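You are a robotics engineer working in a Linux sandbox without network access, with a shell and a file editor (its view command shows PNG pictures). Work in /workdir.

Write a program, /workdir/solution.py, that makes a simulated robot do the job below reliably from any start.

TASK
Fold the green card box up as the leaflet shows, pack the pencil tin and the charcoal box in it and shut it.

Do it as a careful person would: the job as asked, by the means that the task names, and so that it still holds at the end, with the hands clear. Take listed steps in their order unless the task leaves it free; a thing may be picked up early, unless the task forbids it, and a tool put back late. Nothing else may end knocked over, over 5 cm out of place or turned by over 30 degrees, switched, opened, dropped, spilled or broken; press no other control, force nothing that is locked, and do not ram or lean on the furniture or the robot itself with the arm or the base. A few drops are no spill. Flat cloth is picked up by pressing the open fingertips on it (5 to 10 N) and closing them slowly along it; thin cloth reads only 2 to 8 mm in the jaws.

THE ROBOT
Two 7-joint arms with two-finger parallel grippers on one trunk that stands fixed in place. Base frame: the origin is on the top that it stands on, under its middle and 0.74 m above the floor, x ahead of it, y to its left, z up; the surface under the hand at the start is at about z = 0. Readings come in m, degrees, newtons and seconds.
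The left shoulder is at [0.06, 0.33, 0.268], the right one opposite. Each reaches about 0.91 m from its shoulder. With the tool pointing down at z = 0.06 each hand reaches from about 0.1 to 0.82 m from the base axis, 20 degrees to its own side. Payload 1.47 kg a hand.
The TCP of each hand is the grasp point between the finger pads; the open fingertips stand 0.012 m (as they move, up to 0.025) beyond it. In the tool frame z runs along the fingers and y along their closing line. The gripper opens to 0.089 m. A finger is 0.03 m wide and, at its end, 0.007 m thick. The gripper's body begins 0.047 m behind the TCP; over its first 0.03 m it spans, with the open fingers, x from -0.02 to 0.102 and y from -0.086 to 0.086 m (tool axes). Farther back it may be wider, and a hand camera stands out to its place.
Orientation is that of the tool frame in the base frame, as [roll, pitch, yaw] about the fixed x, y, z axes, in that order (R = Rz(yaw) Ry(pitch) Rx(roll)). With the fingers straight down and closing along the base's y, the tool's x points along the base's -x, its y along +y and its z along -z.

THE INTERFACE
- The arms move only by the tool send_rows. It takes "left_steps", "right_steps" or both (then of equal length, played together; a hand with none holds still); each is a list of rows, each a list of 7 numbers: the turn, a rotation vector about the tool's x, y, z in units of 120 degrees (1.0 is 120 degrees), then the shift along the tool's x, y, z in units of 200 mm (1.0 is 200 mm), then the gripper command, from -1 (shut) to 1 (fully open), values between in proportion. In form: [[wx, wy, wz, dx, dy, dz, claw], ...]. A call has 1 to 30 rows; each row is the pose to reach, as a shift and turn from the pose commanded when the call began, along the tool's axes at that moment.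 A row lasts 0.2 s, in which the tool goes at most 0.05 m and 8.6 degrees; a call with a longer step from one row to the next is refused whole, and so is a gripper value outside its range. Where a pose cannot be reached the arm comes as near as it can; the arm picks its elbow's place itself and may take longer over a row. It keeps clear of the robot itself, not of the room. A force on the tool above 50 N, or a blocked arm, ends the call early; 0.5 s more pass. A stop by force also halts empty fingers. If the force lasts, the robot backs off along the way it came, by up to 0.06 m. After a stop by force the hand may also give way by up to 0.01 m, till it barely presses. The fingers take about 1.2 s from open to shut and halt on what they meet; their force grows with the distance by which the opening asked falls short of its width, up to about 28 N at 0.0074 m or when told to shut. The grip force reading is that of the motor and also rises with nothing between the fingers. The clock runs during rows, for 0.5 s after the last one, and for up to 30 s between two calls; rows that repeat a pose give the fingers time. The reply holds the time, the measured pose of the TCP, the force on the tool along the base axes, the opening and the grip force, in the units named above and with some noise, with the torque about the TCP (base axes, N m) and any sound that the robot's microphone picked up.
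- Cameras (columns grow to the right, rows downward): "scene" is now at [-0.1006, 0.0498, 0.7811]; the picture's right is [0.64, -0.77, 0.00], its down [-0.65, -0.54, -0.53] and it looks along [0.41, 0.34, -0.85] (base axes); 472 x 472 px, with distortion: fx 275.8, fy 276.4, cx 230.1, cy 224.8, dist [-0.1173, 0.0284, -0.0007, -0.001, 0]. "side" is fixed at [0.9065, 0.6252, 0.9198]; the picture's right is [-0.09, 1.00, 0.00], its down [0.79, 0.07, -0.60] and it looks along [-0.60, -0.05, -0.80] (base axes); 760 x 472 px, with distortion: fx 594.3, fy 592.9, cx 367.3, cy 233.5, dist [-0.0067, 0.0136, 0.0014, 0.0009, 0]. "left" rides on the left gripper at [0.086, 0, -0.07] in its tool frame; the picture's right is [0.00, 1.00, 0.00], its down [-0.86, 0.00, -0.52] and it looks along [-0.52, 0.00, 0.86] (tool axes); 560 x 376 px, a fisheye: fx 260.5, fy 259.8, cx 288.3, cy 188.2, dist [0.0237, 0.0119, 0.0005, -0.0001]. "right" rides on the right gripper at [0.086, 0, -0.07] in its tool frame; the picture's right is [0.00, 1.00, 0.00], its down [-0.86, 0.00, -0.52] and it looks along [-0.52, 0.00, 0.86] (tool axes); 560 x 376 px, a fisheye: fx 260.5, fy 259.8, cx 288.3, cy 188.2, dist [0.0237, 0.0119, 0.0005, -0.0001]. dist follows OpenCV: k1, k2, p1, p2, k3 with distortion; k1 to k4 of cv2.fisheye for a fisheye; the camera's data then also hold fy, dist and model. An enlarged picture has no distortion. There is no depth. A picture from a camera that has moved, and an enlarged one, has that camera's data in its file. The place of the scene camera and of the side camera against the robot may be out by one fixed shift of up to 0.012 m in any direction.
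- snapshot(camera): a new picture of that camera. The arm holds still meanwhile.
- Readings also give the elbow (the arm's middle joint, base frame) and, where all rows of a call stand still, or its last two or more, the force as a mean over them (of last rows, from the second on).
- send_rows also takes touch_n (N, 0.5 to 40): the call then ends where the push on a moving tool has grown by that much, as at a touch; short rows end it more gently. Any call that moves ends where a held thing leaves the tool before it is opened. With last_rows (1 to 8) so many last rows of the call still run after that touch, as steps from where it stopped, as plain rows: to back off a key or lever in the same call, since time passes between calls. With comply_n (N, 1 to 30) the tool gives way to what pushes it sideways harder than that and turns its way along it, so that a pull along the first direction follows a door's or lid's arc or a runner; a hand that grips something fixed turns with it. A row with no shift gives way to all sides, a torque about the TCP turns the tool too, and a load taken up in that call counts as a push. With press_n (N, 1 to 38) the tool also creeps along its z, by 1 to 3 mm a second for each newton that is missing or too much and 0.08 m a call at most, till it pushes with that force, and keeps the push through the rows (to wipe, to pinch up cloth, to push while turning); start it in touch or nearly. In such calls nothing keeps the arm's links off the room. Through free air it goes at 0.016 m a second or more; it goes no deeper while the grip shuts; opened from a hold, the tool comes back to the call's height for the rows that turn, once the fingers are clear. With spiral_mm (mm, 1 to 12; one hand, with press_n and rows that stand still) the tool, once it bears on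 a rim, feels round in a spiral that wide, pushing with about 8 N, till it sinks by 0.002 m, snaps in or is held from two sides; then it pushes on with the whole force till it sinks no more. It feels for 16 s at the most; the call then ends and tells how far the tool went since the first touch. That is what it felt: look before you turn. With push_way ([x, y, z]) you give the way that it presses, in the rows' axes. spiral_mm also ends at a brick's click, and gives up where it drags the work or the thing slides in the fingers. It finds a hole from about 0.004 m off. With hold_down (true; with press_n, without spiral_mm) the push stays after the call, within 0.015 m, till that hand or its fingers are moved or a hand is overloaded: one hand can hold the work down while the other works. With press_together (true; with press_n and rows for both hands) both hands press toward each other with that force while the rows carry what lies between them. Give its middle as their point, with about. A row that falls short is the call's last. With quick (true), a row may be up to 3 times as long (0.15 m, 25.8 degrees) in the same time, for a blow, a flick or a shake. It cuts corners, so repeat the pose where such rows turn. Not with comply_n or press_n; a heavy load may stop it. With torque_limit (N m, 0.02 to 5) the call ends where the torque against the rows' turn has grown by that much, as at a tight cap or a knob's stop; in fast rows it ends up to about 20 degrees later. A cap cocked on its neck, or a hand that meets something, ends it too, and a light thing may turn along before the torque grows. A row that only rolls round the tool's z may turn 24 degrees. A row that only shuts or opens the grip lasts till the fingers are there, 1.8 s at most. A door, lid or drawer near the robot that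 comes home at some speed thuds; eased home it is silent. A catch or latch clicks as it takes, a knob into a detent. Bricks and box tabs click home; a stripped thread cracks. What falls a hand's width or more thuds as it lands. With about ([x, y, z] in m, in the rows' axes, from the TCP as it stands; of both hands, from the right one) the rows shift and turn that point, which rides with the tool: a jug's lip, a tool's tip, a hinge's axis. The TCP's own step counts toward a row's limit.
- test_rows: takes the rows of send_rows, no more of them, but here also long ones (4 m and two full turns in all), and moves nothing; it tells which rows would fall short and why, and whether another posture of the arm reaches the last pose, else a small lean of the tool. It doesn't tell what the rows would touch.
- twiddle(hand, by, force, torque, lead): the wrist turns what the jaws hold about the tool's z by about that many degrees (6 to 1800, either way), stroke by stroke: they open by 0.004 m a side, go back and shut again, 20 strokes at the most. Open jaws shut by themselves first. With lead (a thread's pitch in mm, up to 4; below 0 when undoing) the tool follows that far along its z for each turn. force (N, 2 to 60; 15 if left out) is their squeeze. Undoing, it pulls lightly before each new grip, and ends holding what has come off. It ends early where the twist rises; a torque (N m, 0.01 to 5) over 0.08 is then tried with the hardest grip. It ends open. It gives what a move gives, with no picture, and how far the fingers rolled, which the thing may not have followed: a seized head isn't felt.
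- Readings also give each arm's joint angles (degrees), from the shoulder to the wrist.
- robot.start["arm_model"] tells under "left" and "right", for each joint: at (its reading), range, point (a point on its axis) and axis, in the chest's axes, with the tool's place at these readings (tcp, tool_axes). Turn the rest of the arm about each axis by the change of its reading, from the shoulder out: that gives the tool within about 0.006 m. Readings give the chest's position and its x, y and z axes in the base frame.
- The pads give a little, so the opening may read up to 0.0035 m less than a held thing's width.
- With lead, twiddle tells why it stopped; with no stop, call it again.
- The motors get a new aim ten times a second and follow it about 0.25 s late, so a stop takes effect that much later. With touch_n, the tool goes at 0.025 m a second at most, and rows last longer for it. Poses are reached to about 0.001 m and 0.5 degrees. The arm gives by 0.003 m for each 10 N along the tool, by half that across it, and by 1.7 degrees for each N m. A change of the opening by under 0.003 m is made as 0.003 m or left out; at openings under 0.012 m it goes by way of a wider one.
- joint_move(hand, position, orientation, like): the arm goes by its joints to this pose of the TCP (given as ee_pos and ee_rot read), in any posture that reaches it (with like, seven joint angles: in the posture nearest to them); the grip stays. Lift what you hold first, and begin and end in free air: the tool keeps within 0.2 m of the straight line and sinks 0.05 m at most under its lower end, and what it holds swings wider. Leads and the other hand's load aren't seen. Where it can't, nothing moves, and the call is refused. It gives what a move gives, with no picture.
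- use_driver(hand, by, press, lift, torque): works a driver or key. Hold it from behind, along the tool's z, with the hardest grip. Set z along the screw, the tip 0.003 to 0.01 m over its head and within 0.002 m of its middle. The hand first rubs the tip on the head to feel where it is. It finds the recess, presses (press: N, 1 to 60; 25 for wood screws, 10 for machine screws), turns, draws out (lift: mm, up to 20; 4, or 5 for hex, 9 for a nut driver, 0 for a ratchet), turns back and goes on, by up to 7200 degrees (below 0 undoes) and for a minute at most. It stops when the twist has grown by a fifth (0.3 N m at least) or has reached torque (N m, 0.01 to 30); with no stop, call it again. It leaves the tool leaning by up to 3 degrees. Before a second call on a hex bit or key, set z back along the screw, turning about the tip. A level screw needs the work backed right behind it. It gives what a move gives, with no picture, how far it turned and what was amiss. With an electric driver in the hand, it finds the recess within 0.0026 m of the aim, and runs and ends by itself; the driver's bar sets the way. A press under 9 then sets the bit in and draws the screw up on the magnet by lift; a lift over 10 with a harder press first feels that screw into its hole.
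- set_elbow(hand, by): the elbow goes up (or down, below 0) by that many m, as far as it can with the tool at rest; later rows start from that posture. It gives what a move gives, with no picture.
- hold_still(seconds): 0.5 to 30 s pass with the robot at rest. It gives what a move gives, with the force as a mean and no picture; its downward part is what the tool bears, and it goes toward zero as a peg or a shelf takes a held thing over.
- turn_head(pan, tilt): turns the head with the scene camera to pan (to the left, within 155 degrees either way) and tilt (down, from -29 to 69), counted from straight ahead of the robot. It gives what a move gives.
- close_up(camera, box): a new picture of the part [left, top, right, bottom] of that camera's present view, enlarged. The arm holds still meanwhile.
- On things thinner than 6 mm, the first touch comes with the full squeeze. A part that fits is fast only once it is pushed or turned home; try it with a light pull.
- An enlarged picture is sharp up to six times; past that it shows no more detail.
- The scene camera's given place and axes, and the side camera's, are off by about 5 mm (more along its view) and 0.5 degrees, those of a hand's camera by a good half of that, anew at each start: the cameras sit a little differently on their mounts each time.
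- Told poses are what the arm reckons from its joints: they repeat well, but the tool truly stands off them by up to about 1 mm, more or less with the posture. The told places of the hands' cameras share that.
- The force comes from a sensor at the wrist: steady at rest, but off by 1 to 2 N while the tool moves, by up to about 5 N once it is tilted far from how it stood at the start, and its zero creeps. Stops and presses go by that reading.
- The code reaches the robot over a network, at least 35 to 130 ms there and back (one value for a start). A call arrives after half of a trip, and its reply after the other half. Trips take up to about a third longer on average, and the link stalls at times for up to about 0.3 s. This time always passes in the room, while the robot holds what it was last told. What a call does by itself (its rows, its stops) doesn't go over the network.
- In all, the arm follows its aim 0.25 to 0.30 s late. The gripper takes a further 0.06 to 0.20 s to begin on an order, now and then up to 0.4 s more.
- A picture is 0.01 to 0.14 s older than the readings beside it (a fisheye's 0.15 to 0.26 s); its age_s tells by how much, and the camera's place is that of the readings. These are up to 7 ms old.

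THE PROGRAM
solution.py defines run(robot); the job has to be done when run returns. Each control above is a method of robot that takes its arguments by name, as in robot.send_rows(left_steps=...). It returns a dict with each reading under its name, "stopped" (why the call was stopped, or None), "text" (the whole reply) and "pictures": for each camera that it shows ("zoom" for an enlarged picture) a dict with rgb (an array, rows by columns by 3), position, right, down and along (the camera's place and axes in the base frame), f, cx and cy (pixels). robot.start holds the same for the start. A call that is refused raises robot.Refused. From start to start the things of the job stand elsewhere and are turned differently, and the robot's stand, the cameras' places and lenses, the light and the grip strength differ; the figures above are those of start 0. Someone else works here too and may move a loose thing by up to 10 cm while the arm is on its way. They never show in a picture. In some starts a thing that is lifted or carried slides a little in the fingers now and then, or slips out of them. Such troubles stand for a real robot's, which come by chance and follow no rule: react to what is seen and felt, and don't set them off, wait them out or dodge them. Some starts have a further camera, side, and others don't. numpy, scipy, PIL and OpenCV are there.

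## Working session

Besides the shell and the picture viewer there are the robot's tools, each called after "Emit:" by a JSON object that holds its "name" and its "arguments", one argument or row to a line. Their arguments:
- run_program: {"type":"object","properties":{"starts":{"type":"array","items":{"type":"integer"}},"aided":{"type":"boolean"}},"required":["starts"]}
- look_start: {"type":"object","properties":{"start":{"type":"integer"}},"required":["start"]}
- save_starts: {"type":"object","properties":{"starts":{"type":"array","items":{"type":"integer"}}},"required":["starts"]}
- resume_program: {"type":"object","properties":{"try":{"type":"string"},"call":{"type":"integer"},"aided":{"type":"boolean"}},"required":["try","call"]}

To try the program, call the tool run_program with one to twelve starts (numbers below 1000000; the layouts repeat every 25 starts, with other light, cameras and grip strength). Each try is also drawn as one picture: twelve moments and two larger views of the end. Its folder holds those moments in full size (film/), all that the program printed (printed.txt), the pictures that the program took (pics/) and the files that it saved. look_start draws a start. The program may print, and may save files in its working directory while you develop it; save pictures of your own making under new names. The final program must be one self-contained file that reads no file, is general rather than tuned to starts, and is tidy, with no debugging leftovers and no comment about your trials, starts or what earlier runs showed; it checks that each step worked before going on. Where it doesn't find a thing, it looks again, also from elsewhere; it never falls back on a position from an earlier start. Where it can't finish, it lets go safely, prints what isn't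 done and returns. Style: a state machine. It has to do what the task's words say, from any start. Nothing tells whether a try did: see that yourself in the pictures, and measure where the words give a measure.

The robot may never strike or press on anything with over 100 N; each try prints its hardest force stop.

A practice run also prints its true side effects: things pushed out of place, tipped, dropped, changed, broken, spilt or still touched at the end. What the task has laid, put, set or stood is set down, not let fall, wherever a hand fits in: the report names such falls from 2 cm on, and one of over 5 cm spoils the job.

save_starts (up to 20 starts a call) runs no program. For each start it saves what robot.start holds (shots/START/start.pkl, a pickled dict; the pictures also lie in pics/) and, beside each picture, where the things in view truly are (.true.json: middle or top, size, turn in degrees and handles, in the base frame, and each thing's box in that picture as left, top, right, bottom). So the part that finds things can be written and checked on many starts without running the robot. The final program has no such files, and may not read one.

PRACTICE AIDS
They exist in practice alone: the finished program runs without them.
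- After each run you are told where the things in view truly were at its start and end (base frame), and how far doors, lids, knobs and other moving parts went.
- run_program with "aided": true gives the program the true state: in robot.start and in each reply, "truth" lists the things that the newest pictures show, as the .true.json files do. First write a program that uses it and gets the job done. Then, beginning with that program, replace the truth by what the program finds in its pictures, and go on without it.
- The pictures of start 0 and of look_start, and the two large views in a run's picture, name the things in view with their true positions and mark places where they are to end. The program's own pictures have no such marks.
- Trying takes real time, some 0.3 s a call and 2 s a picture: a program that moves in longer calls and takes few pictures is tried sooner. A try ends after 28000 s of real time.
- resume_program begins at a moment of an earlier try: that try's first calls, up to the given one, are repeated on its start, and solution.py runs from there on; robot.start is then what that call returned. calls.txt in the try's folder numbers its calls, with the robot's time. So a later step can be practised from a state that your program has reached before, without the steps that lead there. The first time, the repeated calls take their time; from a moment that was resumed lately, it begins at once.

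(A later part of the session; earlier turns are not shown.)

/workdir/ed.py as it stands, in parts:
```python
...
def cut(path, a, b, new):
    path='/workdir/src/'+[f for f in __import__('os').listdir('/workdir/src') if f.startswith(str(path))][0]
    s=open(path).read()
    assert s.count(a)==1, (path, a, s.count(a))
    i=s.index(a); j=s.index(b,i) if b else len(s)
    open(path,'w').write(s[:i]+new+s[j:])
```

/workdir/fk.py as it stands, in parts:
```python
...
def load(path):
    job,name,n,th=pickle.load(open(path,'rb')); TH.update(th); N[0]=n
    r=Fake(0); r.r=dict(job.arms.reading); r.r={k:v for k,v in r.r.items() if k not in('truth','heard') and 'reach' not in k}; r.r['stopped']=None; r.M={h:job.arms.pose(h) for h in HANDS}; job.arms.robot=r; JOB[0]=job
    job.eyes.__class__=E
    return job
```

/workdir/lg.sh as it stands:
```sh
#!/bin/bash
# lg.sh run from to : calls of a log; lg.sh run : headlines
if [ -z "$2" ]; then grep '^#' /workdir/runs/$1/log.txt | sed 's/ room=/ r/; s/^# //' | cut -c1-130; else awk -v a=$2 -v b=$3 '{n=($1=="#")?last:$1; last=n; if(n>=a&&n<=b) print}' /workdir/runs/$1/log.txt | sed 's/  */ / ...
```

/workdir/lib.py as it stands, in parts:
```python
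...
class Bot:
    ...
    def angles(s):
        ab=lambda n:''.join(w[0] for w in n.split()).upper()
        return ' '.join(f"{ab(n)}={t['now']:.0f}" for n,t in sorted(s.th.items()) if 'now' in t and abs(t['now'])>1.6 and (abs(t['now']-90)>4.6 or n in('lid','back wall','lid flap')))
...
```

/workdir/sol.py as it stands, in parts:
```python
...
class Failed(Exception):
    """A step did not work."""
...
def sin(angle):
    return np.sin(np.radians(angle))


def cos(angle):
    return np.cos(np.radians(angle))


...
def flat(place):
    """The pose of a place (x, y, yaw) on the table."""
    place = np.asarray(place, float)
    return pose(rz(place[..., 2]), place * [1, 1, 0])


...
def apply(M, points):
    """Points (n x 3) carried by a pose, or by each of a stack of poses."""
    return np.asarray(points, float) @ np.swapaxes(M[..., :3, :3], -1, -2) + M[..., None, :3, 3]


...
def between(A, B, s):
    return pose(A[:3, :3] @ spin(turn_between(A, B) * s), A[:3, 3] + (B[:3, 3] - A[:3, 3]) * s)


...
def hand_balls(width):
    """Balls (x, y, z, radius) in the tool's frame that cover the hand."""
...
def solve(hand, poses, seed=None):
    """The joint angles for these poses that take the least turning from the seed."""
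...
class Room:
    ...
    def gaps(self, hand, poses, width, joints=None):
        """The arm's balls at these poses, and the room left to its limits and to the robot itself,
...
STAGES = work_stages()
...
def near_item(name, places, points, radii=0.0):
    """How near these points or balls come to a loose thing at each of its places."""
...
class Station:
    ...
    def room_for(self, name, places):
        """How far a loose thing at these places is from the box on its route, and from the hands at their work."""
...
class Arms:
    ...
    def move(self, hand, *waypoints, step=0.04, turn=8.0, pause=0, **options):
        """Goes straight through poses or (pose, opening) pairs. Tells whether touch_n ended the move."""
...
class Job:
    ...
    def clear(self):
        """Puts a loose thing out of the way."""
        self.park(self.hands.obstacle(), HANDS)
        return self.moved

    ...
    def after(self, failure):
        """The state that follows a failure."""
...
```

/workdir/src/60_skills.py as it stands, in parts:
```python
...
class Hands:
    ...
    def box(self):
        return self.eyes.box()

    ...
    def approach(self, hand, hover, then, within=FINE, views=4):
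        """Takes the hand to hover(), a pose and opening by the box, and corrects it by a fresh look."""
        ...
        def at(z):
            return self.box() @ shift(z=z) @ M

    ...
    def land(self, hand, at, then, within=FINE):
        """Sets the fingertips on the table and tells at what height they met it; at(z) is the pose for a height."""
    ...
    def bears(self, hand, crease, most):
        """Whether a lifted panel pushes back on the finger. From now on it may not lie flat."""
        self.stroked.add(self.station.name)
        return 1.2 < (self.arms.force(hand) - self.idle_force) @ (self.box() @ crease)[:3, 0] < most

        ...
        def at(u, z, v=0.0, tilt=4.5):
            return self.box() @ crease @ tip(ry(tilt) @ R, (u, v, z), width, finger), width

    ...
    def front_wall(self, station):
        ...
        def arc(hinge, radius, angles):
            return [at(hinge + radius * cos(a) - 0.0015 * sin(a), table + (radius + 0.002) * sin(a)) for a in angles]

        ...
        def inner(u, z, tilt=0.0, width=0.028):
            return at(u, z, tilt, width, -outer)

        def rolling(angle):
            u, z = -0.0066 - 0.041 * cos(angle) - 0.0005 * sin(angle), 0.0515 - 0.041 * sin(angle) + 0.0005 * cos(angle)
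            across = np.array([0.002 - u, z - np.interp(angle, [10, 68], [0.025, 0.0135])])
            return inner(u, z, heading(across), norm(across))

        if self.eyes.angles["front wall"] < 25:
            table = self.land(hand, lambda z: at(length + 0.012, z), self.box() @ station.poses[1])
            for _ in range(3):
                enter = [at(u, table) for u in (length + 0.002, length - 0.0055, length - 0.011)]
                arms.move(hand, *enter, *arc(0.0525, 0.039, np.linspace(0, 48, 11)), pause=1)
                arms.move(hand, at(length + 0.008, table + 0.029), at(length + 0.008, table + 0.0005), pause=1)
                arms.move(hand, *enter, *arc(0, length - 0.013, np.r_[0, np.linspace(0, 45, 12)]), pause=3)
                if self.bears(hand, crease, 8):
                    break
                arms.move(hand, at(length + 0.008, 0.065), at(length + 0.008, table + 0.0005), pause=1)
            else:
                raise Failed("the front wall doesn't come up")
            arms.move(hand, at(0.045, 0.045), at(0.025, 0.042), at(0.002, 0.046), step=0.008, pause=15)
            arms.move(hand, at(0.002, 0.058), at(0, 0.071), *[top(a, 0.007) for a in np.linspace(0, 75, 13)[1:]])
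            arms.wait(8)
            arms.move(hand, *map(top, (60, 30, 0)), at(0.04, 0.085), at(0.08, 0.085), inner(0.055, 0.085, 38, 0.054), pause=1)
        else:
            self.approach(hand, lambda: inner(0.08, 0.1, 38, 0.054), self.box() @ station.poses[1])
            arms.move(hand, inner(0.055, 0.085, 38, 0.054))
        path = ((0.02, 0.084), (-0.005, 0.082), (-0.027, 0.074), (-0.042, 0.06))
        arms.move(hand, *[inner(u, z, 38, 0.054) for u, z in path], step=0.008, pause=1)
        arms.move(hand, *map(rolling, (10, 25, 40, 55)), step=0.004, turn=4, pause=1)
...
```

```bash
cd /workdir; ./lg.sh 082_start125 | tail -16; ./lg.sh 082_start125 265 320 170
```

```text
249 t=387 shift_box  [front wall] v0 by left r24 at (389,497,132.0) -> (369,497,139.5)
LEAFLET 266 moved (0,-0,-0.0) err (5,-8,1.4) updated
266 t=412 crease  [front wall] v0 by left r24 at (370,498,139.5)
TROUBLE at 308 in crease: the inner wall doesn't come home
LEAFLET 318 moved (0,-0,-0.0) err (-19,2,-0.6) updated
318 t=512 crease  [front wall] v0 by left r24 at (367,497,139.1)
TROUBLE at 349 in crease: the inner wall doesn't come home
356 t=569 crease  [front wall] v0 by left r24 at (366,495,139.1)
TROUBLE at 390 in crease: the inner wall doesn't come home
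397 t=628 crease  [front wall] v0 by left r24 at (364,494,139.0)
TROUBLE at 432 in crease: the inner wall doesn't come home
439 t=688 crease  [front wall] v0 by left r24 at (363,492,138.9)
TROUBLE at 471 in crease: the inner wall doesn't come home
478 t=743 crease  [front wall] v0 by left r24 at (361,491,138.9)
TROUBLE at 509 in crease: the inner wall doesn't come home
END missing ['front wall', 'right wing', 'left wing', 'flap', 'back wall', 'pencil tin', 'charcoal box', 'lid'] t=798 calls=513 wa
 265 t=412 snap look_at_box<shift_box:1499 
 265 trk lr (370,498,139.5) n=269 f=0.78 sd=0.3,0.10 0s
 265 ERR (-1,-1,-0.1) p(6,2,1.6) c(4,-5,-1.7)
 266 t=412 snap watch_leaflet<choose:1466 
# LEAFLET 266 moved (0,-0,-0.0) err (5,-8,1.4) updated
# 266 t=412 crease [front wall] v0 by left room=24 at (370,498,139.5)
 267 t=415 go<travel:924 r tip=[-45.7 80.9 135.8] F=[0.3 1. 1.2] w=0.0 
 268 t=417 go<travel:924 r tip=[6.9 55.2 99.] F=[0.4 1.2 1.4] w=0.0 
 269 t=418 hold go<travel:924 r tip=[7. 55.2 99.9] F=[0.1 1.1 1.4] w=0.0 
 270 t=420 go<travel:924 r tip=[9.3 54.9 101.1] F=[0.2 1. 1.4] w=0.0 
 271 t=420 snap look_at_box<approach:1499 
 272 t=420 snap look_at_box<approach:1499 
 272 trk lr (369,499,139.2) n=279 f=0.78 sd=0.2,0.08 0s
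 272 ERR (1,-1,-0.4) p(6,2,1.6) c(4,-5,-1.7)
 273 t=421 approach<hold:1595 r tip=[9.2 55.5 101.1] F=[0.1 1. 1.5] w=0.0 
 274 t=425 hold:1612 r tip=[9.4 55.4 22.4] F=[-0.1 1.1 1.8] w=0.0 
 275 t=426 hold:1614 r tip=[9.3 55.4 14.6] F=[0.2 1.1 1.5] w=0.0 
 276 t=429 hold:1619 r tip=[9.4 55.8 13.6] F=[-1.4 0.9 25.8] w=0.0 
 277 t=432 go<travel:924 l tip=[-0.8 -176.9 86.7] F=[-0.4 0.2 0.5] w=39.9 O=[-1 1 26] 
 278 t=433 hold go<travel:924 l tip=[-0.7 -176.4 86.8] F=[-0.3 0.2 0.2] w=39.9 O=[-2 1 26] 
 279 t=433 snap look_at_box<approach:1499 
 280 t=433 snap look_at_box<approach:1499 
 280 trk lr (369,499,139.2) n=291 f=0.94 sd=0.2,0.06 0s
 280 ERR (1,-1,-0.4) c(4,-5,-1.7)
 281 t=434 approach<land:1595 l tip=[-0.6 -176.4 86.9] F=[-0.3 0.2 0.2] w=39.9 O=[-1 1 26] 
 282 t=438 land<front_wall:1643 l tip=[-0.2 -175.7 8.9] F=[-0.2 -0.2 0.4] w=39.9 O=[-1 0 26] 
 283 t=439 land<front_wall:1647 l tip=[-0.1 -177. 2.8] F=[-0.3 0.2 0.2] w=39.9 O=[-1 1 26] 
 284 t=443 front_wall:1761 l tip=[-0.9 -146.7 39.4] F=[-0.2 -8.9 4.6] w=41.4 O=[-1 4 26] IW=16 WT=30
 285 t=444 front_wall:1762 l tip=[-0.4 -171.6 3.2] F=[-0.3 0. 0.2] w=39.9 O=[-2 5 27] IW=1 WT=7
 286 t=449 front_wall:1763 l tip=[-0.1 -123.9 68.1] F=[-1.7 -2.5 0.4] w=40.3 O=[-1 4 27] FW=28 IW=14 WT=29
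 287 t=454 front_wall:1769 l tip=[0.3 -66.1 51.6] F=[-0.6 -3.7 3.9] w=40.7 O=[-2 5 26] FW=52 IW=10 LFE=95 WT=101
 288 t=458 front_wall:1770 l tip=[0.2 -40. 56.] F=[2.2 -1.7 8.3] w=40.7 O=[-1 4 26] FW=51 LFE=92 LS=90 WT=103
 289 t=466 hold front_wall:1771 l tip=[0.1 -39.9 55.9] F=[1.9 -1.7 8.2] w=40.7 O=[-1 4 26] LFE=94 RFE=95
 290 t=469 front_wall:1772 l tip=[-0.2 -157.1 67.9] F=[-0.5 0.3 0.4] w=54.0 O=[-2 5 27] FW=26 IW=2 LFE=90 LS=87 RFE=92 WT=60
 291 t=473 front_wall:1777 l tip=[0.5 -62.2 45.9] F=[0.2 -2.9 3.7] w=57.4 O=[-1 4 26] FW=49 IW=6 LFE=105 RFE=103 RS=88 WT=107
 292 t=476 front_wall:1778 l tip=[-0.1 -69. 21.9] F=[0.1 -3. 6.7] w=36.9 O=[-1 4 26] FW=51 IW=8 LFE=114 RFE=113 WT=106
 293 t=478 front_wall:1779 l tip=[-0.3 -74.4 13.7] F=[0.1 -0.9 5.] w=33.1 O=[-1 4 26] FW=42 IW=9 LFE=96 RFE=92 RS=89 WT=108 STOP row 5 (left hand): the held thing left th
 294 t=479 front_wall:1779 l tip=[-0.2 -74.5 10.9] F=[2.4 0.7 16.6] w=33.4 O=[-1 4 26] 
 295 t=480 front_wall:1781 l tip=[-0.2 -77.7 10.6] F=[0.6 -0.3 12.4] w=31.2 O=[-1 4 26] FW=39 LFE=94 LS=89 RFE=90 RS=90 WT=109
 296 t=481 front_wall:1782 l tip=[-0.1 -78. 10.6] F=[0.7 -0.8 12.3] w=31.2 O=[-1 4 26] 
 297 t=484 front_wall:1785 l tip=[0. -70.5 9.1] F=[1.3 -4.6 6.1] w=44.1 O=[-1 4 26] LFE=107 RFE=107
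 298 t=485 front_wall:1781 l tip=[0.1 -77.6 10.1] F=[1.2 -1.4 10.4] w=30.8 O=[-1 4 26] LFE=105 RFE=105
 299 t=486 front_wall:1782 l tip=[-0. -77.8 10.1] F=[1. -1.8 10.2] w=30.8 O=[-1 4 26] 
 300 t=488 front_wall:1785 l tip=[-0.3 -70.3 8.8] F=[0.4 -3.7 6.1] w=44.1 O=[-1 4 26] LFE=111 RFE=112
 301 t=490 front_wall:1781 l tip=[-0.4 -77.6 9.9] F=[1.1 -1.3 10.9] w=30.8 O=[-1 4 26] LFE=105 RFE=105 WT=110
 302 t=491 front_wall:1782 l tip=[-0.3 -77.8 9.9] F=[1.1 -1.6 10.8] w=30.8 O=[-1 4 26] FW=38
 303 t=493 front_wall:1785 l tip=[-0.4 -70.5 9.1] F=[1.1 -4.6 6.3] w=43.7 O=[-1 4 26] LFE=112 RFE=113 RS=89
 304 t=495 front_wall:1781 l tip=[-0.2 -77.4 10.2] F=[1.1 -1.1 10.6] w=30.4 O=[-1 4 26] LFE=111 RFE=111
 305 t=496 front_wall:1782 l tip=[-0.2 -77.6 10.1] F=[0.9 -1.7 10.4] w=30.4 O=[-1 4 26] LFE=110 RFE=110
 306 t=498 front_wall:1785 l tip=[0.1 -70.9 9.1] F=[-0.6 -4.9 5.6] w=43.3 O=[-1 4 26] LFE=113 RFE=114
 307 t=500 front_wall:1786 l tip=[-0.3 -80.1 8.1] F=[-1.9 -2.3 4.6] w=37.2 O=[-1 4 26] FW=30 LFE=92 RFE=92 WT=113
 308 t=501 front_wall:1787 l tip=[0. -78.6 82.7] F=[-0.3 -0.1 -0.1] w=31.9 O=[-1 4 26] FW=26 IW=3 LFE=90 LS=87 WT=64
# TROUBLE at 308 in crease: the inner wall doesn't come home
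 309 t=502 let_go<recover:2216 l tip=[0.1 -79.1 94.7] F=[-0.3 0. -0.1] w=31.5 O=[-1 4 26] 
 310 t=504 release<let_go:1633 r tip=[9.3 54.8 80.9] F=[0.3 1.5 1.6] w=0.0 
 311 t=505 hold release<let_go:1634 r tip=[9. 54.7 80.4] F=[0.2 1.2 1.5] w=0.0 
 312 t=507 release<let_go:1634 r tip=[11. 50.1 111.1] F=[0. 1.1 1.5] w=0.0 
 313 t=507 snap look_at_box<recover:1499 
 314 t=507 snap look_at_box<recover:1499 
 314 trk lr (367,497,139.2) n=325 f=0.88 sd=0.2,0.07 FW=26~1.1(14, 0) WT=36~3.6(2, 1) 1s
 315 t=512 go<travel:924 l tip=[-35.9 -93.4 124.6] F=[-0.1 -0.1 0.] w=31.5 
 316 t=512 go<travel:924 l tip=[-37.9 -94.2 126.6] F=[-0.4 0. 0.4] w=31.5 
 317 t=512 snap view<look_at_box:1422 
 317 trk lrl (367,497,139.1) n=511 f=0.86 sd=0.2,0.06 FW=28~0.4(23, 1) WT=35~0.9(1, 2) 1s
 317 ERR (0,-1,-0.4) WT-29 IW+30 c(4,-5,-1.7)
 318 t=512 snap watch_leaflet<choose:1466 
# LEAFLET 318 moved (0,-0,-0.0) err (-19,2,-0.6) updated
# 318 t=512 crease [front wall] v0 by left room=24 at (367,497,139.1)
 319 t=515 go<travel:924 r tip=[8.8 55.5 100.6] F=[0.1 1.1 1.5] w=0.0 
 320 t=515 snap look_at_box<approach:1499 
```

```bash
cd /workdir; cp -r src src_ctx12; cat ed.py; cat > /tmp/e.py <<'EOF'
from ed import *
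cut(60,'''        if self.eyes.angles["front wall"] < 25:
            table = self.land''','''            arms.move(hand, at(0.002, 0.058), at(0, 0.071)''','''        def lift_end():
            """Breaks the upper crease, then lifts the whole strip by its end."""
            for _ in range(3):
                enter = [at(u, table) for u in (length + 0.002, length - 0.0055, length - 0.011)]
                arms.move(hand, *enter, *arc(0.0525, 0.039, np.linspace(0, 48, 11)), pause=1)
                arms.move(hand, at(length + 0.008, table + 0.029), at(length + 0.008, table + 0.0005), pause=1)
                arms.move(hand, *enter, *arc(0, length - 0.013, np.r_[0, np.linspace(0, 45, 12)]), pause=3)
                if self.bears(hand, crease, 8):
                    return
                arms.move(hand, at(length + 0.008, 0.065), at(length + 0.008, table + 0.0005), pause=1)
            raise Failed("the front wall doesn't come up")

        wall, steep = np.cumsum([self.eyes.angles[name] for name in ("front wall", "wall top", "inner wall")])[::2]
        if wall < 45:
            if steep < 50:
                table = self.land(hand, lambda z: at(length + 0.012, z), self.box() @ station.poses[1])
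                lift_end()
                arms.move(hand, at(0.062, 0.032), at(0.047, 0.03), step=0.008)
            else:
                outside, low = 0.049 * cos(wall) + 0.053 * max(cos(steep), 0) + 0.018, 0.049 * sin(wall) + 0.002
                self.approach(hand, lambda: at(outside, 0.1, width=0.07), self.box() @ station.poses[1])
                arms.move(hand, at(outside, low, width=0.07), at(0.049 * cos(wall) + 0.002, low), step=0.008)
            arms.move(hand, at(0.036, 0.035), at(0.022, 0.041), at(0.002, 0.044), step=0.006, pause=15)
''')
EOF
python /tmp/e.py; ./build.sh; sed -n '/def front_wall/,/path = /p' src/60_skills.py | tail -42
```

```text
def sub(path, old, new):
    path='/workdir/src/'+[f for f in __import__('os').listdir('/workdir/src') if f.startswith(str(path))][0]
    s=open(path).read()
    assert s.count(old)==1, (path, old[:80], s.count(old))
    open(path,'w').write(s.replace(old,new))
def cut(path, a, b, new):
    path='/workdir/src/'+[f for f in __import__('os').listdir('/workdir/src') if f.startswith(str(path))][0]
    s=open(path).read()
    assert s.count(a)==1, (path, a, s.count(a))
    i=s.index(a); j=s.index(b,i) if b else len(s)
    open(path,'w').write(s[:i]+new+s[j:])
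        def top(angle, depth=0.0):
            return at(-0.002 - 0.021 * sin(angle) + (0.002 - depth) * cos(angle),
                      0.0507 + 0.021 * cos(angle) + (0.002 - depth) * sin(angle), 2)

        def inner(u, z, tilt=0.0, width=0.028):
            return at(u, z, tilt, width, -outer)

        def rolling(angle):
            u, z = -0.0066 - 0.041 * cos(angle) - 0.0005 * sin(angle), 0.0515 - 0.041 * sin(angle) + 0.0005 * cos(angle)
            across = np.array([0.002 - u, z - np.interp(angle, [10, 68], [0.025, 0.0135])])
            return inner(u, z, heading(across), norm(across))

        def lift_end():
            """Breaks the upper crease, then lifts the whole strip by its end."""
            for _ in range(3):
                enter = [at(u, table) for u in (length + 0.002, length - 0.0055, length - 0.011)]
                arms.move(hand, *enter, *arc(0.0525, 0.039, np.linspace(0, 48, 11)), pause=1)
                arms.move(hand, at(length + 0.008, table + 0.029), at(length + 0.008, table + 0.0005), pause=1)
                arms.move(hand, *enter, *arc(0, length - 0.013, np.r_[0, np.linspace(0, 45, 12)]), pause=3)
                if self.bears(hand, crease, 8):
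                    return
                arms.move(hand, at(length + 0.008, 0.065), at(length + 0.008, table + 0.0005), pause=1)
            raise Failed("the front wall doesn't come up")

        wall, steep = np.cumsum([self.eyes.angles[name] for name in ("front wall", "wall top", "inner wall")])[::2]
        if wall < 45:
            if steep < 50:
                table = self.land(hand, lambda z: at(length + 0.012, z), self.box() @ station.poses[1])
                lift_end()
                arms.move(hand, at(0.062, 0.032), at(0.047, 0.03), step=0.008)
            else:
                outside, low = 0.049 * cos(wall) + 0.053 * max(cos(steep), 0) + 0.018, 0.049 * sin(wall) + 0.002
                self.approach(hand, lambda: at(outside, 0.1, width=0.07), self.box() @ station.poses[1])
                arms.move(hand, at(outside, low, width=0.07), at(0.049 * cos(wall) + 0.002, low), step=0.008)
            arms.move(hand, at(0.036, 0.035), at(0.022, 0.041), at(0.002, 0.044), step=0.006, pause=15)
            arms.move(hand, at(0.002, 0.058), at(0, 0.071), *[top(a, 0.007) for a in np.linspace(0, 75, 13)[1:]])
            arms.wait(8)
            arms.move(hand, *map(top, (60, 30, 0)), at(0.04, 0.085), at(0.08, 0.085), inner(0.055, 0.085, 38, 0.054), pause=1)
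        else:
            self.approach(hand, lambda: inner(0.08, 0.1, 38, 0.054), self.box() @ station.poses[1])
            arms.move(hand, inner(0.055, 0.085, 38, 0.054))
        path = ((0.02, 0.084), (-0.005, 0.082), (-0.027, 0.074), (-0.042, 0.06))
```

```bash
cd /workdir; cat fake.py; cat fk.py t_res.py; ls /tmp/fk/10 | tr '\n' ' '
```

```text
"""kinematic stand-in for the robot, to catch plain bugs"""
import sys,pickle,os; sys.path.insert(0,'/workdir')
import dev; from dev import *; from geo import truth
def audit(h,P,Q,w):
    j=JOB[0]; room=j.arms.room; who=[f.function+':'+str(f.lineno) for f in inspect.stack(0) if f.filename.endswith('sol.py') and f.function not in('call','move')]
    if not room or 'leaflet' in ' '.join(who): return
    c,r,g=room.gaps(h,P,w,Q); g[:,:2]+=room.caution; o=j.arms.balls(OTHER[h]); arms=np.minimum(apart(some((c,r),0,ARM_BALLS),o),apart(some((c,r),ARM_BALLS),some(o,0,ARM_BALLS)))
    g=np.c_[g,arms]; i,k=np.unravel_index(np.argmin(g[1:]),g[1:].shape); i+=1
    if g[i,k]<0.002: print('# AUDIT',N[0]+1,who[0],j.hands.station and j.hands.station.name,h,'lim robot hleaf eleaf hwall ewall arms'.split()[k],round(g[i,k]*1000),np.round(apply(np.linalg.inv(j.eyes.box())@P[i],[tip_offset(w)])[0]*1000))
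class Fake:
    class Refused(Exception): pass
    def __init__(s,n):
        s.start=pickle.load(open(f'shots/{n}/start.pkl','rb')); s.start['truth']=list(truth(n).values()); s.r={k:v for k,v in s.start.items() if k not in('pictures','truth')}
        s.M={h:pose(Rotation.from_euler('xyz',s.r[h+'_ee_rot'],degrees=True).as_matrix(),s.r[h+'_ee_pos']) for h in HANDS}
    def hold_still(s,seconds): return dict(s.r)
    def set_elbow(s,hand,by): s.r[hand+"_joint angles"]=solve(hand,s.M[hand])*MIRROR[hand]; return dict(s.r)
    def snapshot(s,camera): return dict(s.r,pictures=s.start['pictures'])
    def send_rows(s,**k):
        for h in HANDS:
            if h+'_steps' in k:
                R=np.array(k[h+'_steps']); P=[s.M[h]]+[s.M[h]@pose(spin(r[:3]*120),r[3:6]*.2) for r in R]
                for a,b in zip(P,P[1:]): assert gap(a,b)[0]<.05 and gap(a,b)[1]<8.6,gap(a,b)
                q=np.array(s.r[h+'_joint angles'])*MIRROR[h]
                Q=[]
                for M in P: q=solve(h,M,q); Q.append(q)
                audit(h,np.array(P),np.array(Q),(R[-1,6]+1)*.0445)
                s.r[h+'_joint angles']=q*MIRROR[h]
                M=s.M[h]=P[-1]; w=(R[-1,6]+1)*.0445; s.r['time']+=.2*len(R)+.6
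                who=[f.function for f in inspect.stack(0)]
                if w<.001 and 'take_wall' in who: w=.003
                if w<.001 and (JOB[0].arms.loaded or 'pick' in who): w=.039
                F=[0,0,26] if 'press_n' in k else [0,0,0]
                if ('fold' in who or 'front_wall' in who) and 'land' not in who: F=s.M[h][:3,1]*5*np.sign(dot(s.M[h][:3,1],M[:3,3]-apply(JOB[0].eyes.box(),[(0,.235*('wing' in JOB[0].hands.station.name),0)])[0]))
                s.r.update({h+'_ee_pos':M[:3,3],h+'_ee_rot':Rotation.from_matrix(M[:3,:3]).as_euler('xyz',degrees=True),h+'_gripper_width':w,h+'_elbow':posture(h,M,w)[0][2],h+'_ft_force':F})
        return dict(s.r)
class E(Eyes):
    def survey(self):
        from offl import nominal_room
        c=TH['green card box']['centre']; s=1 if (c[1]<0 or c[0]<0.1) else 0
        self.arms.room=nominal_room(s,TH,None); self.place=true_place(); self.items={n:pl(TH[n]) for n in ITEMS}
    def look_at_box(self,worked=None,within=ROUGH,slack=1.0,shots=None,views=4):
        points=apply(self.box(),card_points(self.angles,0.05))
        if not self.glance(points): self.view(points)
    def spot_item(self,*a): return True
    def watch_leaflet(self): pass
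r=Fake(int(sys.argv[1])); D='/tmp/fk/'+sys.argv[1]; os.system(f'rm -rf {D}; mkdir -p {D}'); os.chdir(D); dev.main(r,eyes=E,tries=4)
"""resume a job pickle on the kinematic stand-in"""
import sys,pickle,os; sys.path.insert(0,'/workdir')
import dev; from dev import *; from geo import truth
src=open('/workdir/fake.py').read().split("r=Fake(")[0]; exec(src)
def load(path):
    job,name,n,th=pickle.load(open(path,'rb')); TH.update(th); N[0]=n
    r=Fake(0); r.r=dict(job.arms.reading); r.r={k:v for k,v in r.r.items() if k not in('truth','heard') and 'reach' not in k}; r.r['stopped']=None; r.M={h:job.arms.pose(h) for h in HANDS}; job.arms.robot=r; JOB[0]=job
    job.eyes.__class__=E
    return job
"""t_res.py job.pkl [until] : go on from a pickle on the kinematic stand-in"""
from fk import *
job=load(os.path.abspath(sys.argv[1])); os.makedirs('/tmp/wk',exist_ok=True); os.chdir('/tmp/wk')
pickle.dump(0,open('x','wb'))
state=job.choose
while state:
    S=job.hands.station; name=state.__name__
    if S and name in('crease','pack','shift_box','clear'): print('#',name,job.hands.obstacle() or '',S.name,S.hands[1],round(S.room*1000),st(place_of(job.eyes.box())),'->',st(S.place),{k:st(v) for k,v in job.eyes.loose().items()})
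    if len(sys.argv)>2 and sys.argv[2] in job.done: break
    try: state=state()
    except Failed as f: print('# TROUBLE',name,f); state=job.after(f)
print('# END',job.remaining())
job_002.pkl job_027.pkl job_043.pkl job_046.pkl job_067.pkl job_070.pkl job_083.pkl job_103.pkl job_106.pkl job_129.pkl job_142.pkl job_168.pkl job_171.pkl job_195.pkl job_198.pkl job_211.pkl job_235.pkl job_238.pkl job_266.pkl job_269.pkl job_295.pkl job_313.pkl job_330.pkl job_363.pkl job_375.pkl job_399.pkl 
```

```bash
cd /workdir; export OMP_NUM_THREADS=1 OPENBLAS_NUM_THREADS=1; cat > t_env.py <<'EOF'
"""how near do the hands really come to item places that count as out of the way"""
from fk import *
import io,contextlib
job=load(os.path.abspath(sys.argv[1])); os.makedirs('/tmp/wk2',exist_ok=True); os.chdir('/tmp/wk2')
REC=[]
import fk
def rec(h,P,Q,w):
    who=[f for f in inspect.stack(0) if f.filename.endswith('sol.py') and f.function not in('call','move')]
    if any(f.function in('travel','give_way','view','pick') for f in who): return
    b=hand_balls(w); c=apply(P,b[:,:3]).reshape(-1,3); r=np.tile(b[:,3],len(P)); k=c[:,2]-r<0.03
    if k.any(): REC.append((c[k],r[k],f'{who[0].function}:{who[0].lineno}'))
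fk.__dict__['audit']=rec
state=job.choose; rng=np.random.default_rng(0)
while state:
    S=job.hands.station; name=state.__name__; REC.clear()
    with contextlib.redirect_stdout(io.StringIO()):
        try: state=state()
        except Failed as f: state=job.after(f)
    if name in('crease','pack') and REC:
        pl_=S.place+rng.uniform(-1,1,(6000,3))*[.45,.45,180]; pl_=pl_[S.room_for('pencil tin',pl_)>0.01]
        d=[near_item('pencil tin',pl_,c,r).min() for c,r,_ in REC]; i=np.argmin(d)
        c,r,_=REC[i]; k=np.argmin(near_item('pencil tin',pl_,c,r)); kk=np.argmin([near_item('pencil tin',pl_[k:k+1],c[m:m+1],r[m:m+1])[0] for m in range(len(c))])
        print(S.name,round(d[i]*1000),REC[i][2],np.round(apply(np.linalg.inv(flat(S.place)),c[kk:kk+1])[0]*1000),r[kk],flush=True)
EOF
time python t_env.py /tmp/fk/10/job_002.pkl 2>&1 | tail -30
```

```text
right side 9 land:1650 [149.  20.  15.] 0.015
left side 10 land:1650 [-149.   20.   15.] 0.015
left back ear -5 ear:1728 [-135.  100.   27.] 0.015
right back ear -5 ear:1728 [135. 100.  27.] 0.015
right front ear -5 ear:1728 [ 135. -100.   27.] 0.015
left front ear -5 ear:1728 [-135. -100.   27.] 0.015
front wall 11 land:1650 [  -0. -198.   15.] 0.015
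left wing 10 land:1650 [-137.  235.   15.] 0.015
right wing 10 land:1650 [137. 235.  15.] 0.015
flap 13 land:1650 [ -0. 337.  16.] 0.015
back wall 1 back_wall:1823 [  2. 350.  26.] 0.015
pencil tin 26 grip:819 [  0. -51.  15.] 0.015
charcoal box -15 set_down:1994 [156. 497.  16.] 0.015
charcoal box 30 grip:819 [ 0. 65. 15.] 0.015
real	0m37.748s
user	0m33.296s
sys	0m4.092s
```

```bash
cd /workdir; export OMP_NUM_THREADS=1 OPENBLAS_NUM_THREADS=1; ./lg.sh 082_start130 | grep -v LEAFLET | tail -32 | cut -c1-120; cat /tmp/j.py
```

```text
435 t=1035 shift_box  [right side] v1 by right r21 at (335,-86,147.1) -> (355,-92,189.8)
449 t=1059 crease  [right side] v1 by right r19 at (358,-92,-170.4)
OK right side 86 true 87
491 t=1139 shift_box  [right back ear] v0 by left r17 at (362,-91,-168.1) -> (308,-85,-155.3)
TROUBLE at 495 in shift_box: the left arm finds no clear way
500 t=1183 shift_box  [right back ear] v0 by left r18 at (362,-92,-168.0) -> (256,-52,-135.8)
515 t=1234 crease  [right back ear] v0 by left r17 at (258,-52,-136.2)
OK right back ear 87 true 91
540 t=1282 crease  [left back ear] v0 by left r15 at (261,-51,-136.6)
OK left back ear 91 true 93
560 t=1311 crease  [left front ear] v0 by left r14 at (261,-52,-136.6)
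OK left front ear 94 true 93
593 t=1364 shift_box  [right front ear] v0 by left r21 at (262,-53,-136.6) -> (396,-87,-179.4)
606 t=1390 crease  [right front ear] v0 by left r22 at (398,-87,-179.9)
OK right front ear 92 true 92
638 t=1444 shift_box  [front wall] v0 by left r13 at (400,-87,-179.8) -> (346,-121,-164.8)
651 t=1467 crease  [front wall] v0 by left r13 at (348,-121,-165.4)
TROUBLE at 682 in crease: the left arm falls short
689 t=1547 crease  [front wall] v0 by left r7 at (351,-126,-164.8)
TROUBLE at 715 in crease: the front wall doesn't come up
722 t=1612 crease  [front wall] v0 by left r6 at (354,-130,-165.0)
TROUBLE at 749 in crease: the front wall doesn't come up
756 t=1677 shift_box  [front wall] v0 by right r23 at (357,-131,-165.2) -> (331,-185,-335.4)
774 t=1737 crease  [front wall] v0 by right r22 at (329,-184,24.5)
TROUBLE at 806 in crease: the front wall doesn't come up
813 t=1808 crease  [front wall] v0 by right r22 at (330,-186,24.6)
TROUBLE at 838 in crease: the front wall doesn't come up
845 t=1867 crease  [front wall] v0 by right r22 at (331,-186,24.5)
TROUBLE at 870 in crease: the front wall doesn't come up
877 t=1926 crease  [front wall] v0 by right r23 at (331,-186,24.5)
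TROUBLE at 902 in crease: the front wall doesn't come up
END missing ['front wall', 'right wing', 'left wing', 'flap', 'back wall', 'pencil tin', 'charcoal box', 'lid'] t=1985 c
import sys; sys.path.insert(0,'/workdir')
from fk import *
job=load(os.path.abspath(sys.argv[1])); e=job.eyes; room=job.arms.room
(now,*later)=job.remaining(); S=max(stations(room,e.angles,now,place_of(e.box())[None]),key=lambda s:s.room)
print(S.name,S.hands,S.room); P=e.box()@S.poses[1]; h=S.hands[1]
print(np.round(solve(h,P))); print(np.round(room.gaps(h,P,.045)[2]*1000))
q=solve(h,P[0])
for a,b in zip(P,P[1:]):
    for s in np.linspace(0,1,9)[1:]: q=solve(h,between(a,b,s),q)
    print(np.round(q))
```

```bash
cd /workdir; export OMP_NUM_THREADS=1 OPENBLAS_NUM_THREADS=1; ./lg.sh 082_start130 664 716 150 | grep -v "snap\|trk\|ERR\|travel" | cut -c1-140; ./lg.sh 082_start130 790 806 150 | grep -v "snap\|trk\|ERR\|travel"| cut -c1-140; python /tmp/j.py runs/082_start130/job_650.pkl
```

```text
 664 t=1489 hold:1619 r tip=[0.5 53.8 13.3] F=[6. -5.7 25.1] w=0.0 el=49 
 671 t=1500 approach<land:1595 l tip=[0.2 -176.2 87.3] F=[-0.4 -0.1 -1.] w=40.0 O=[5 -5 24] 
 672 t=1504 land<front_wall:1643 l tip=[-0.1 -176.6 9.6] F=[-0.6 -0.2 -0.8] w=40.0 O=[4 -5 24] 
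 673 t=1506 land<front_wall:1647 l tip=[-0.5 -176. 2.9] F=[-0.6 0.2 0.1] w=40.0 O=[4 -5 24] 
 674 t=1509 front_wall:1761 l tip=[2.3 -152.3 33.2] F=[-0.6 -14.2 6.1] w=42.9 O=[3 2 28] IW=24 WT=15
 675 t=1510 front_wall:1762 l tip=[-0.1 -172.5 2.9] F=[-0.4 -0.1 -0.5] w=40.0 O=[3 2 29] IW=7 WT=-0
 676 t=1515 front_wall:1763 l tip=[1.3 -126.3 67.2] F=[0.5 -3.1 -0.2] w=40.9 O=[3 2 28] FW=23 IW=34 WT=16
 677 t=1520 front_wall:1769 l tip=[-0.1 -64. 48.7] F=[-0.4 -1.9 0.4] w=40.3 O=[3 2 28] FW=18 IW=42 WT=92
 678 t=1524 front_wall:1770 l tip=[-0.3 -38.3 52.1] F=[-0.3 -0. -0.6] w=40.0 O=[2 2 28] FW=8 IW=22 WT=50
 679 t=1533 hold front_wall:1771 l tip=[-0.3 -38. 52.3] F=[-0.4 0. -0.7] w=40.0 O=[2 2 28] 
 680 t=1536 front_wall:1772 l tip=[0.8 -157.9 67.5] F=[-0.4 -0.1 -0.4] w=54.5 el=163 O=[2 1 28] 
 681 t=1540 front_wall:1777 l tip=[-0.6 -61. 43.6] F=[-1. -1.4 1.] w=54.5 el=148 O=[2 2 28] FW=11 IW=40 LFE=100 RFE=99 WT=120
 682 t=1541 front_wall:1778 l tip=[-0.7 -61.1 40.6] F=[-0.1 -0.1 1.] w=54.5 el=152 O=[2 1 28] FW=7 LFE=96 LS=89 RFE=96 RS=87 !!left hand ou 
# TROUBLE at 682 in crease: the left arm falls short
 683 t=1542 let_go<recover:2216 l tip=[-0.7 -59.8 98.8] F=[-0.3 0.1 -0.5] w=32.5 el=120 O=[2 1 28] FW=9 IW=22 LFE=93 RFE=92 WT=64
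 684 t=1544 release<let_go:1633 r tip=[4.5 43.2 100.1] F=[-0.2 -1.7 0.] w=0.0 
 685 t=1545 hold release<let_go:1634 r tip=[4.1 43.1 99.9] F=[-0.3 -1.7 0.] w=0.0 
 686 t=1547 release<let_go:1634 r tip=[0.4 46.9 110.7] F=[-0.3 -1.6 0.1] w=0.0 
# 689 t=1547 crease [front wall] v0 by left room=7 at (351,-126,-164.8)
 693 t=1555 approach<hold:1595 r tip=[-0.2 53.1 100.7] F=[-0.1 -1.9 0.4] w=0.0 
 694 t=1559 hold:1612 r tip=[-0.3 52.7 22.8] F=[-0.3 -1.8 0.4] w=0.0 el=45 
 695 t=1560 hold:1614 r tip=[-1. 53.2 15.] F=[-0.3 -1.7 0.1] w=0.0 el=47 
 696 t=1563 hold:1619 r tip=[-0.7 53.8 13.4] F=[6.9 -6.4 25.] w=0.0 el=49 
 701 t=1567 approach<land:1595 l tip=[0.7 -176.2 87.6] F=[-0.7 -0.3 -0.7] w=40.3 el=49 O=[6 -6 25] 
 702 t=1571 land<front_wall:1643 l tip=[1.1 -176.3 9.8] F=[-0.5 -0.2 -0.6] w=40.3 el=57 O=[5 -6 24] 
 703 t=1572 land<front_wall:1647 l tip=[1.5 -176.2 2.9] F=[-0.6 -0.2 0.5] w=40.3 el=61 O=[5 -6 24] 
 704 t=1576 front_wall:1761 l tip=[-0.4 -140.3 33.] F=[-0.3 -1.8 -0.3] w=40.0 el=54 O=[5 -4 26] FW=13 IW=28 WT=91
 705 t=1577 front_wall:1762 l tip=[-0.8 -172.4 3.4] F=[-0.5 -0.3 -0.5] w=40.3 el=55 O=[5 -4 26] FW=9 IW=23 WT=64
 706 t=1582 front_wall:1763 l tip=[-0.5 -123.9 67.2] F=[-0.4 0. -0.9] w=40.3 el=56 O=[4 -4 26] 
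 707 t=1583 front_wall:1766 l tip=[-1. -172.4 3.6] F=[-0.6 -0.2 -0.7] w=40.3 el=63 O=[4 -4 26] 
 708 t=1587 front_wall:1761 l tip=[-0.7 -139.2 33.5] F=[-0.4 -2. -0.3] w=40.0 el=62 O=[4 -4 26] FW=13 IW=28 WT=91
 709 t=1588 front_wall:1762 l tip=[-0.6 -172.2 2.9] F=[-0.4 0.2 -0.5] w=40.3 el=62 O=[4 -3 26] FW=9 IW=23 WT=64
 710 t=1593 front_wall:1763 l tip=[-0.9 -124.6 67.2] F=[-0.6 -0. -0.9] w=40.3 el=65 O=[3 -3 25] 
 711 t=1595 front_wall:1766 l tip=[-0.2 -172.5 2.9] F=[0.4 -0.6 0.8] w=40.3 el=72 O=[3 -3 25] 
 712 t=1598 front_wall:1761 l tip=[-0.6 -139.4 33.] F=[-0.4 -1.8 -0.4] w=40.0 el=72 O=[3 -3 25] FW=13 IW=28 WT=92
 713 t=1600 front_wall:1762 l tip=[-1. -172.5 2.8] F=[-0.7 -0.3 -0.7] w=40.3 el=74 O=[3 -4 25] FW=9 IW=23 WT=64
 714 t=1604 front_wall:1763 l tip=[-0.4 -124.2 67.] F=[-0.5 -0.1 -0.7] w=40.3 el=76 O=[3 -3 25] 
 715 t=1606 front_wall:1766 l tip=[-0.4 -172.6 3.1] F=[-0.7 -0.2 -0.8] w=40.3 el=81 O=[2 -3 25] 
# TROUBLE at 715 in crease: the front wall doesn't come up
 716 t=1608 let_go<recover:2216 l tip=[-0.4 -172.6 95.9] F=[-0.6 -0.3 -0.7] w=40.3 el=91 O=[4 -4 28] 
 792 t=1764 approach<land:1595 r tip=[-0.2 -176. 86.9] F=[0.2 0.6 0.6] w=39.7 O=[3 2 28] 
 793 t=1768 land<front_wall:1643 r tip=[-0.2 -175.9 8.9] F=[-0.2 0.2 0.5] w=39.7 O=[2 2 28] 
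 794 t=1769 land<front_wall:1647 r tip=[-0. -176.5 3.] F=[-0.2 0.5 0.9] w=39.7 O=[3 2 28] 
 795 t=1773 front_wall:1761 r tip=[0. -138.9 33.1] F=[0.1 -1.2 0.6] w=39.1 O=[3 2 28] FW=13 IW=27 WT=90
 796 t=1774 front_wall:1762 r tip=[-0.2 -171.7 3.3] F=[0.2 0.2 0.1] w=39.7 O=[2 2 28] FW=9 IW=23 WT=64
 797 t=1778 front_wall:1763 r tip=[-0.1 -123.3 67.7] F=[-0.1 0.3 0.1] w=39.7 O=[2 2 28] 
 798 t=1780 front_wall:1766 r tip=[-0.4 -171.3 3.5] F=[-0. 0.7 0.3] w=39.7 O=[2 2 28] 
 799 t=1784 front_wall:1761 r tip=[0.4 -138.5 33.5] F=[-0. -1.3 0.5] w=39.1 O=[3 2 28] FW=13 IW=27 WT=90
 800 t=1785 front_wall:1762 r tip=[0.4 -171.8 3.1] F=[0.2 -0.1 0.6] w=39.7 O=[2 2 28] FW=8 IW=23 WT=64
 801 t=1790 front_wall:1763 r tip=[-0.2 -123.7 67.5] F=[-0.2 0.7 0.] w=39.7 O=[2 2 28] 
 802 t=1791 front_wall:1766 r tip=[-0.6 -172.1 3.3] F=[-0.1 0.3 0.2] w=39.7 O=[2 2 28] 
 803 t=1795 front_wall:1761 r tip=[0.2 -138.5 33.6] F=[-0.1 -1.1 0.5] w=39.1 O=[2 2 28] FW=13 IW=27 WT=90
 804 t=1796 front_wall:1762 r tip=[-0.2 -172. 3.8] F=[-0.1 0.6 0.1] w=39.7 O=[2 2 28] FW=8 IW=23 WT=64
 805 t=1801 front_wall:1763 r tip=[-0.3 -123.4 67.2] F=[0.2 0.5 0.1] w=39.7 O=[2 2 28] 
 806 t=1802 front_wall:1766 r tip=[-0.4 -171.7 3.4] F=[-0. 0.4 0.2] w=39.7 O=[2 2 28] 
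# TROUBLE at 806 in crease: the front wall doesn't come up
front wall ('right', 'left') 0.012921578733845194
[[-49.   7.   0. 149.   0.  24. 116.]
 [-55.  20.   0. 129.   0.  32. 111.]
 [-42.   6.  22. 162.  73. -34.  69.]
 [-15.  19. -23. 152.  41. -25.  88.]
 [-55.   9.   0. 128.   0.  44. 111.]]
[[ 81. 108.  45. 238. 182. 262.]
 [ 99. 146. 130. 217. 155. 232.]
 [ 15. 106.  41. 182. 190. 262.]
 [ 70. 121.  40. 155. 171. 202.]
 [ 98. 158. 144. 254. 156. 260.]]
[-53.  20.  -2. 129.   1.  32. 110.]
[ -30.  -10.  -20.  159. -107.   19.  216.]
[ -34.   12.  -23.  138. -122.    9.  230.]
[-47.   9.  -7. 128.   2.  44. 110.]
```

```bash
cd /workdir; export OMP_NUM_THREADS=1 OPENBLAS_NUM_THREADS=1; cat > /tmp/k.py <<'EOF'
import sys; sys.path.insert(0,'/workdir')
from fk import *
job=load('/workdir/runs/082_start130/job_650.pkl'); room=job.arms.room
need=STAGES['front wall'][0].needs[1]; rng=np.random.default_rng(0)
pl_=np.c_[rng.uniform(0,.8,6000),rng.uniform(-.3,.9,6000),rng.uniform(-180,180,6000)]
h='left'
P=flat(pl_)[:,None]@need.poses[0]
J=solve(h,P); g=room.gaps(h,P,.045,J)[2][...,:2].min((1,2)); g=np.minimum(g,0.001*(45-abs(J[...,2]).max(1)))
k=g>0.005; P,J,g=P[k],J[k],g[k]; print(len(P))
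def cont(n):
    q=J[:,0]; out=[q]
    for i in range(4):
        for s in np.linspace(0,1,n+1)[1:]:
            q=solve(h,flat(pl_[k])@between(need.poses[0][i],need.poses[0][i+1],s),q)
        out.append(q)
    return np.stack(out,1)
C=cont(8); gc=room.gaps(h,P,.045,C)[2][...,:2].min((1,2)); dev_=abs(C-J).max((1,2))
print('bad',(gc<0).mean(),'dev>30',(dev_>30).mean())
for n in(1,2): C1=cont(n); g1=room.gaps(h,P,.045,C1)[2][...,:2].min((1,2)); print(n,'missed',((gc<0)&(g1>0.005)).sum(),'false',((gc>0.005)&(g1<0)).sum(),'of',(gc<0).sum())
j5=abs(J[...,4]).max(1); j6=J[...,5].min(1)
for a in range(0,80,10):
    print(a,[f"{(gc[m]<0).sum()}/{m.sum()}" for b in (-60,-30,-10,10,30) for m in [(j5>=a)&(j5<a+10)&(j6>=b)&(j6<{-60:-30,-30:-10,-10:10,10:30,30:200}[b])]])
EOF
python /tmp/k.py
```

```text
1445
bad 0.0657439446366782 dev>30 0.13494809688581316
1 missed 4 false 24 of 95
2 missed 4 false 0 of 95
0 ['0/3', '0/50', '0/4', '0/190', '0/0']
10 ['0/1', '0/47', '0/6', '0/202', '0/49']
20 ['4/4', '3/24', '0/0', '0/179', '0/174']
30 ['6/6', '7/24', '0/0', '0/76', '0/107']
40 ['8/8', '4/16', '0/0', '0/67', '0/55']
50 ['10/10', '11/14', '0/0', '0/47', '0/0']
60 ['8/8', '13/15', '0/0', '0/26', '0/0']
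70 ['12/12', '9/9', '0/0', '0/12', '0/0']
```

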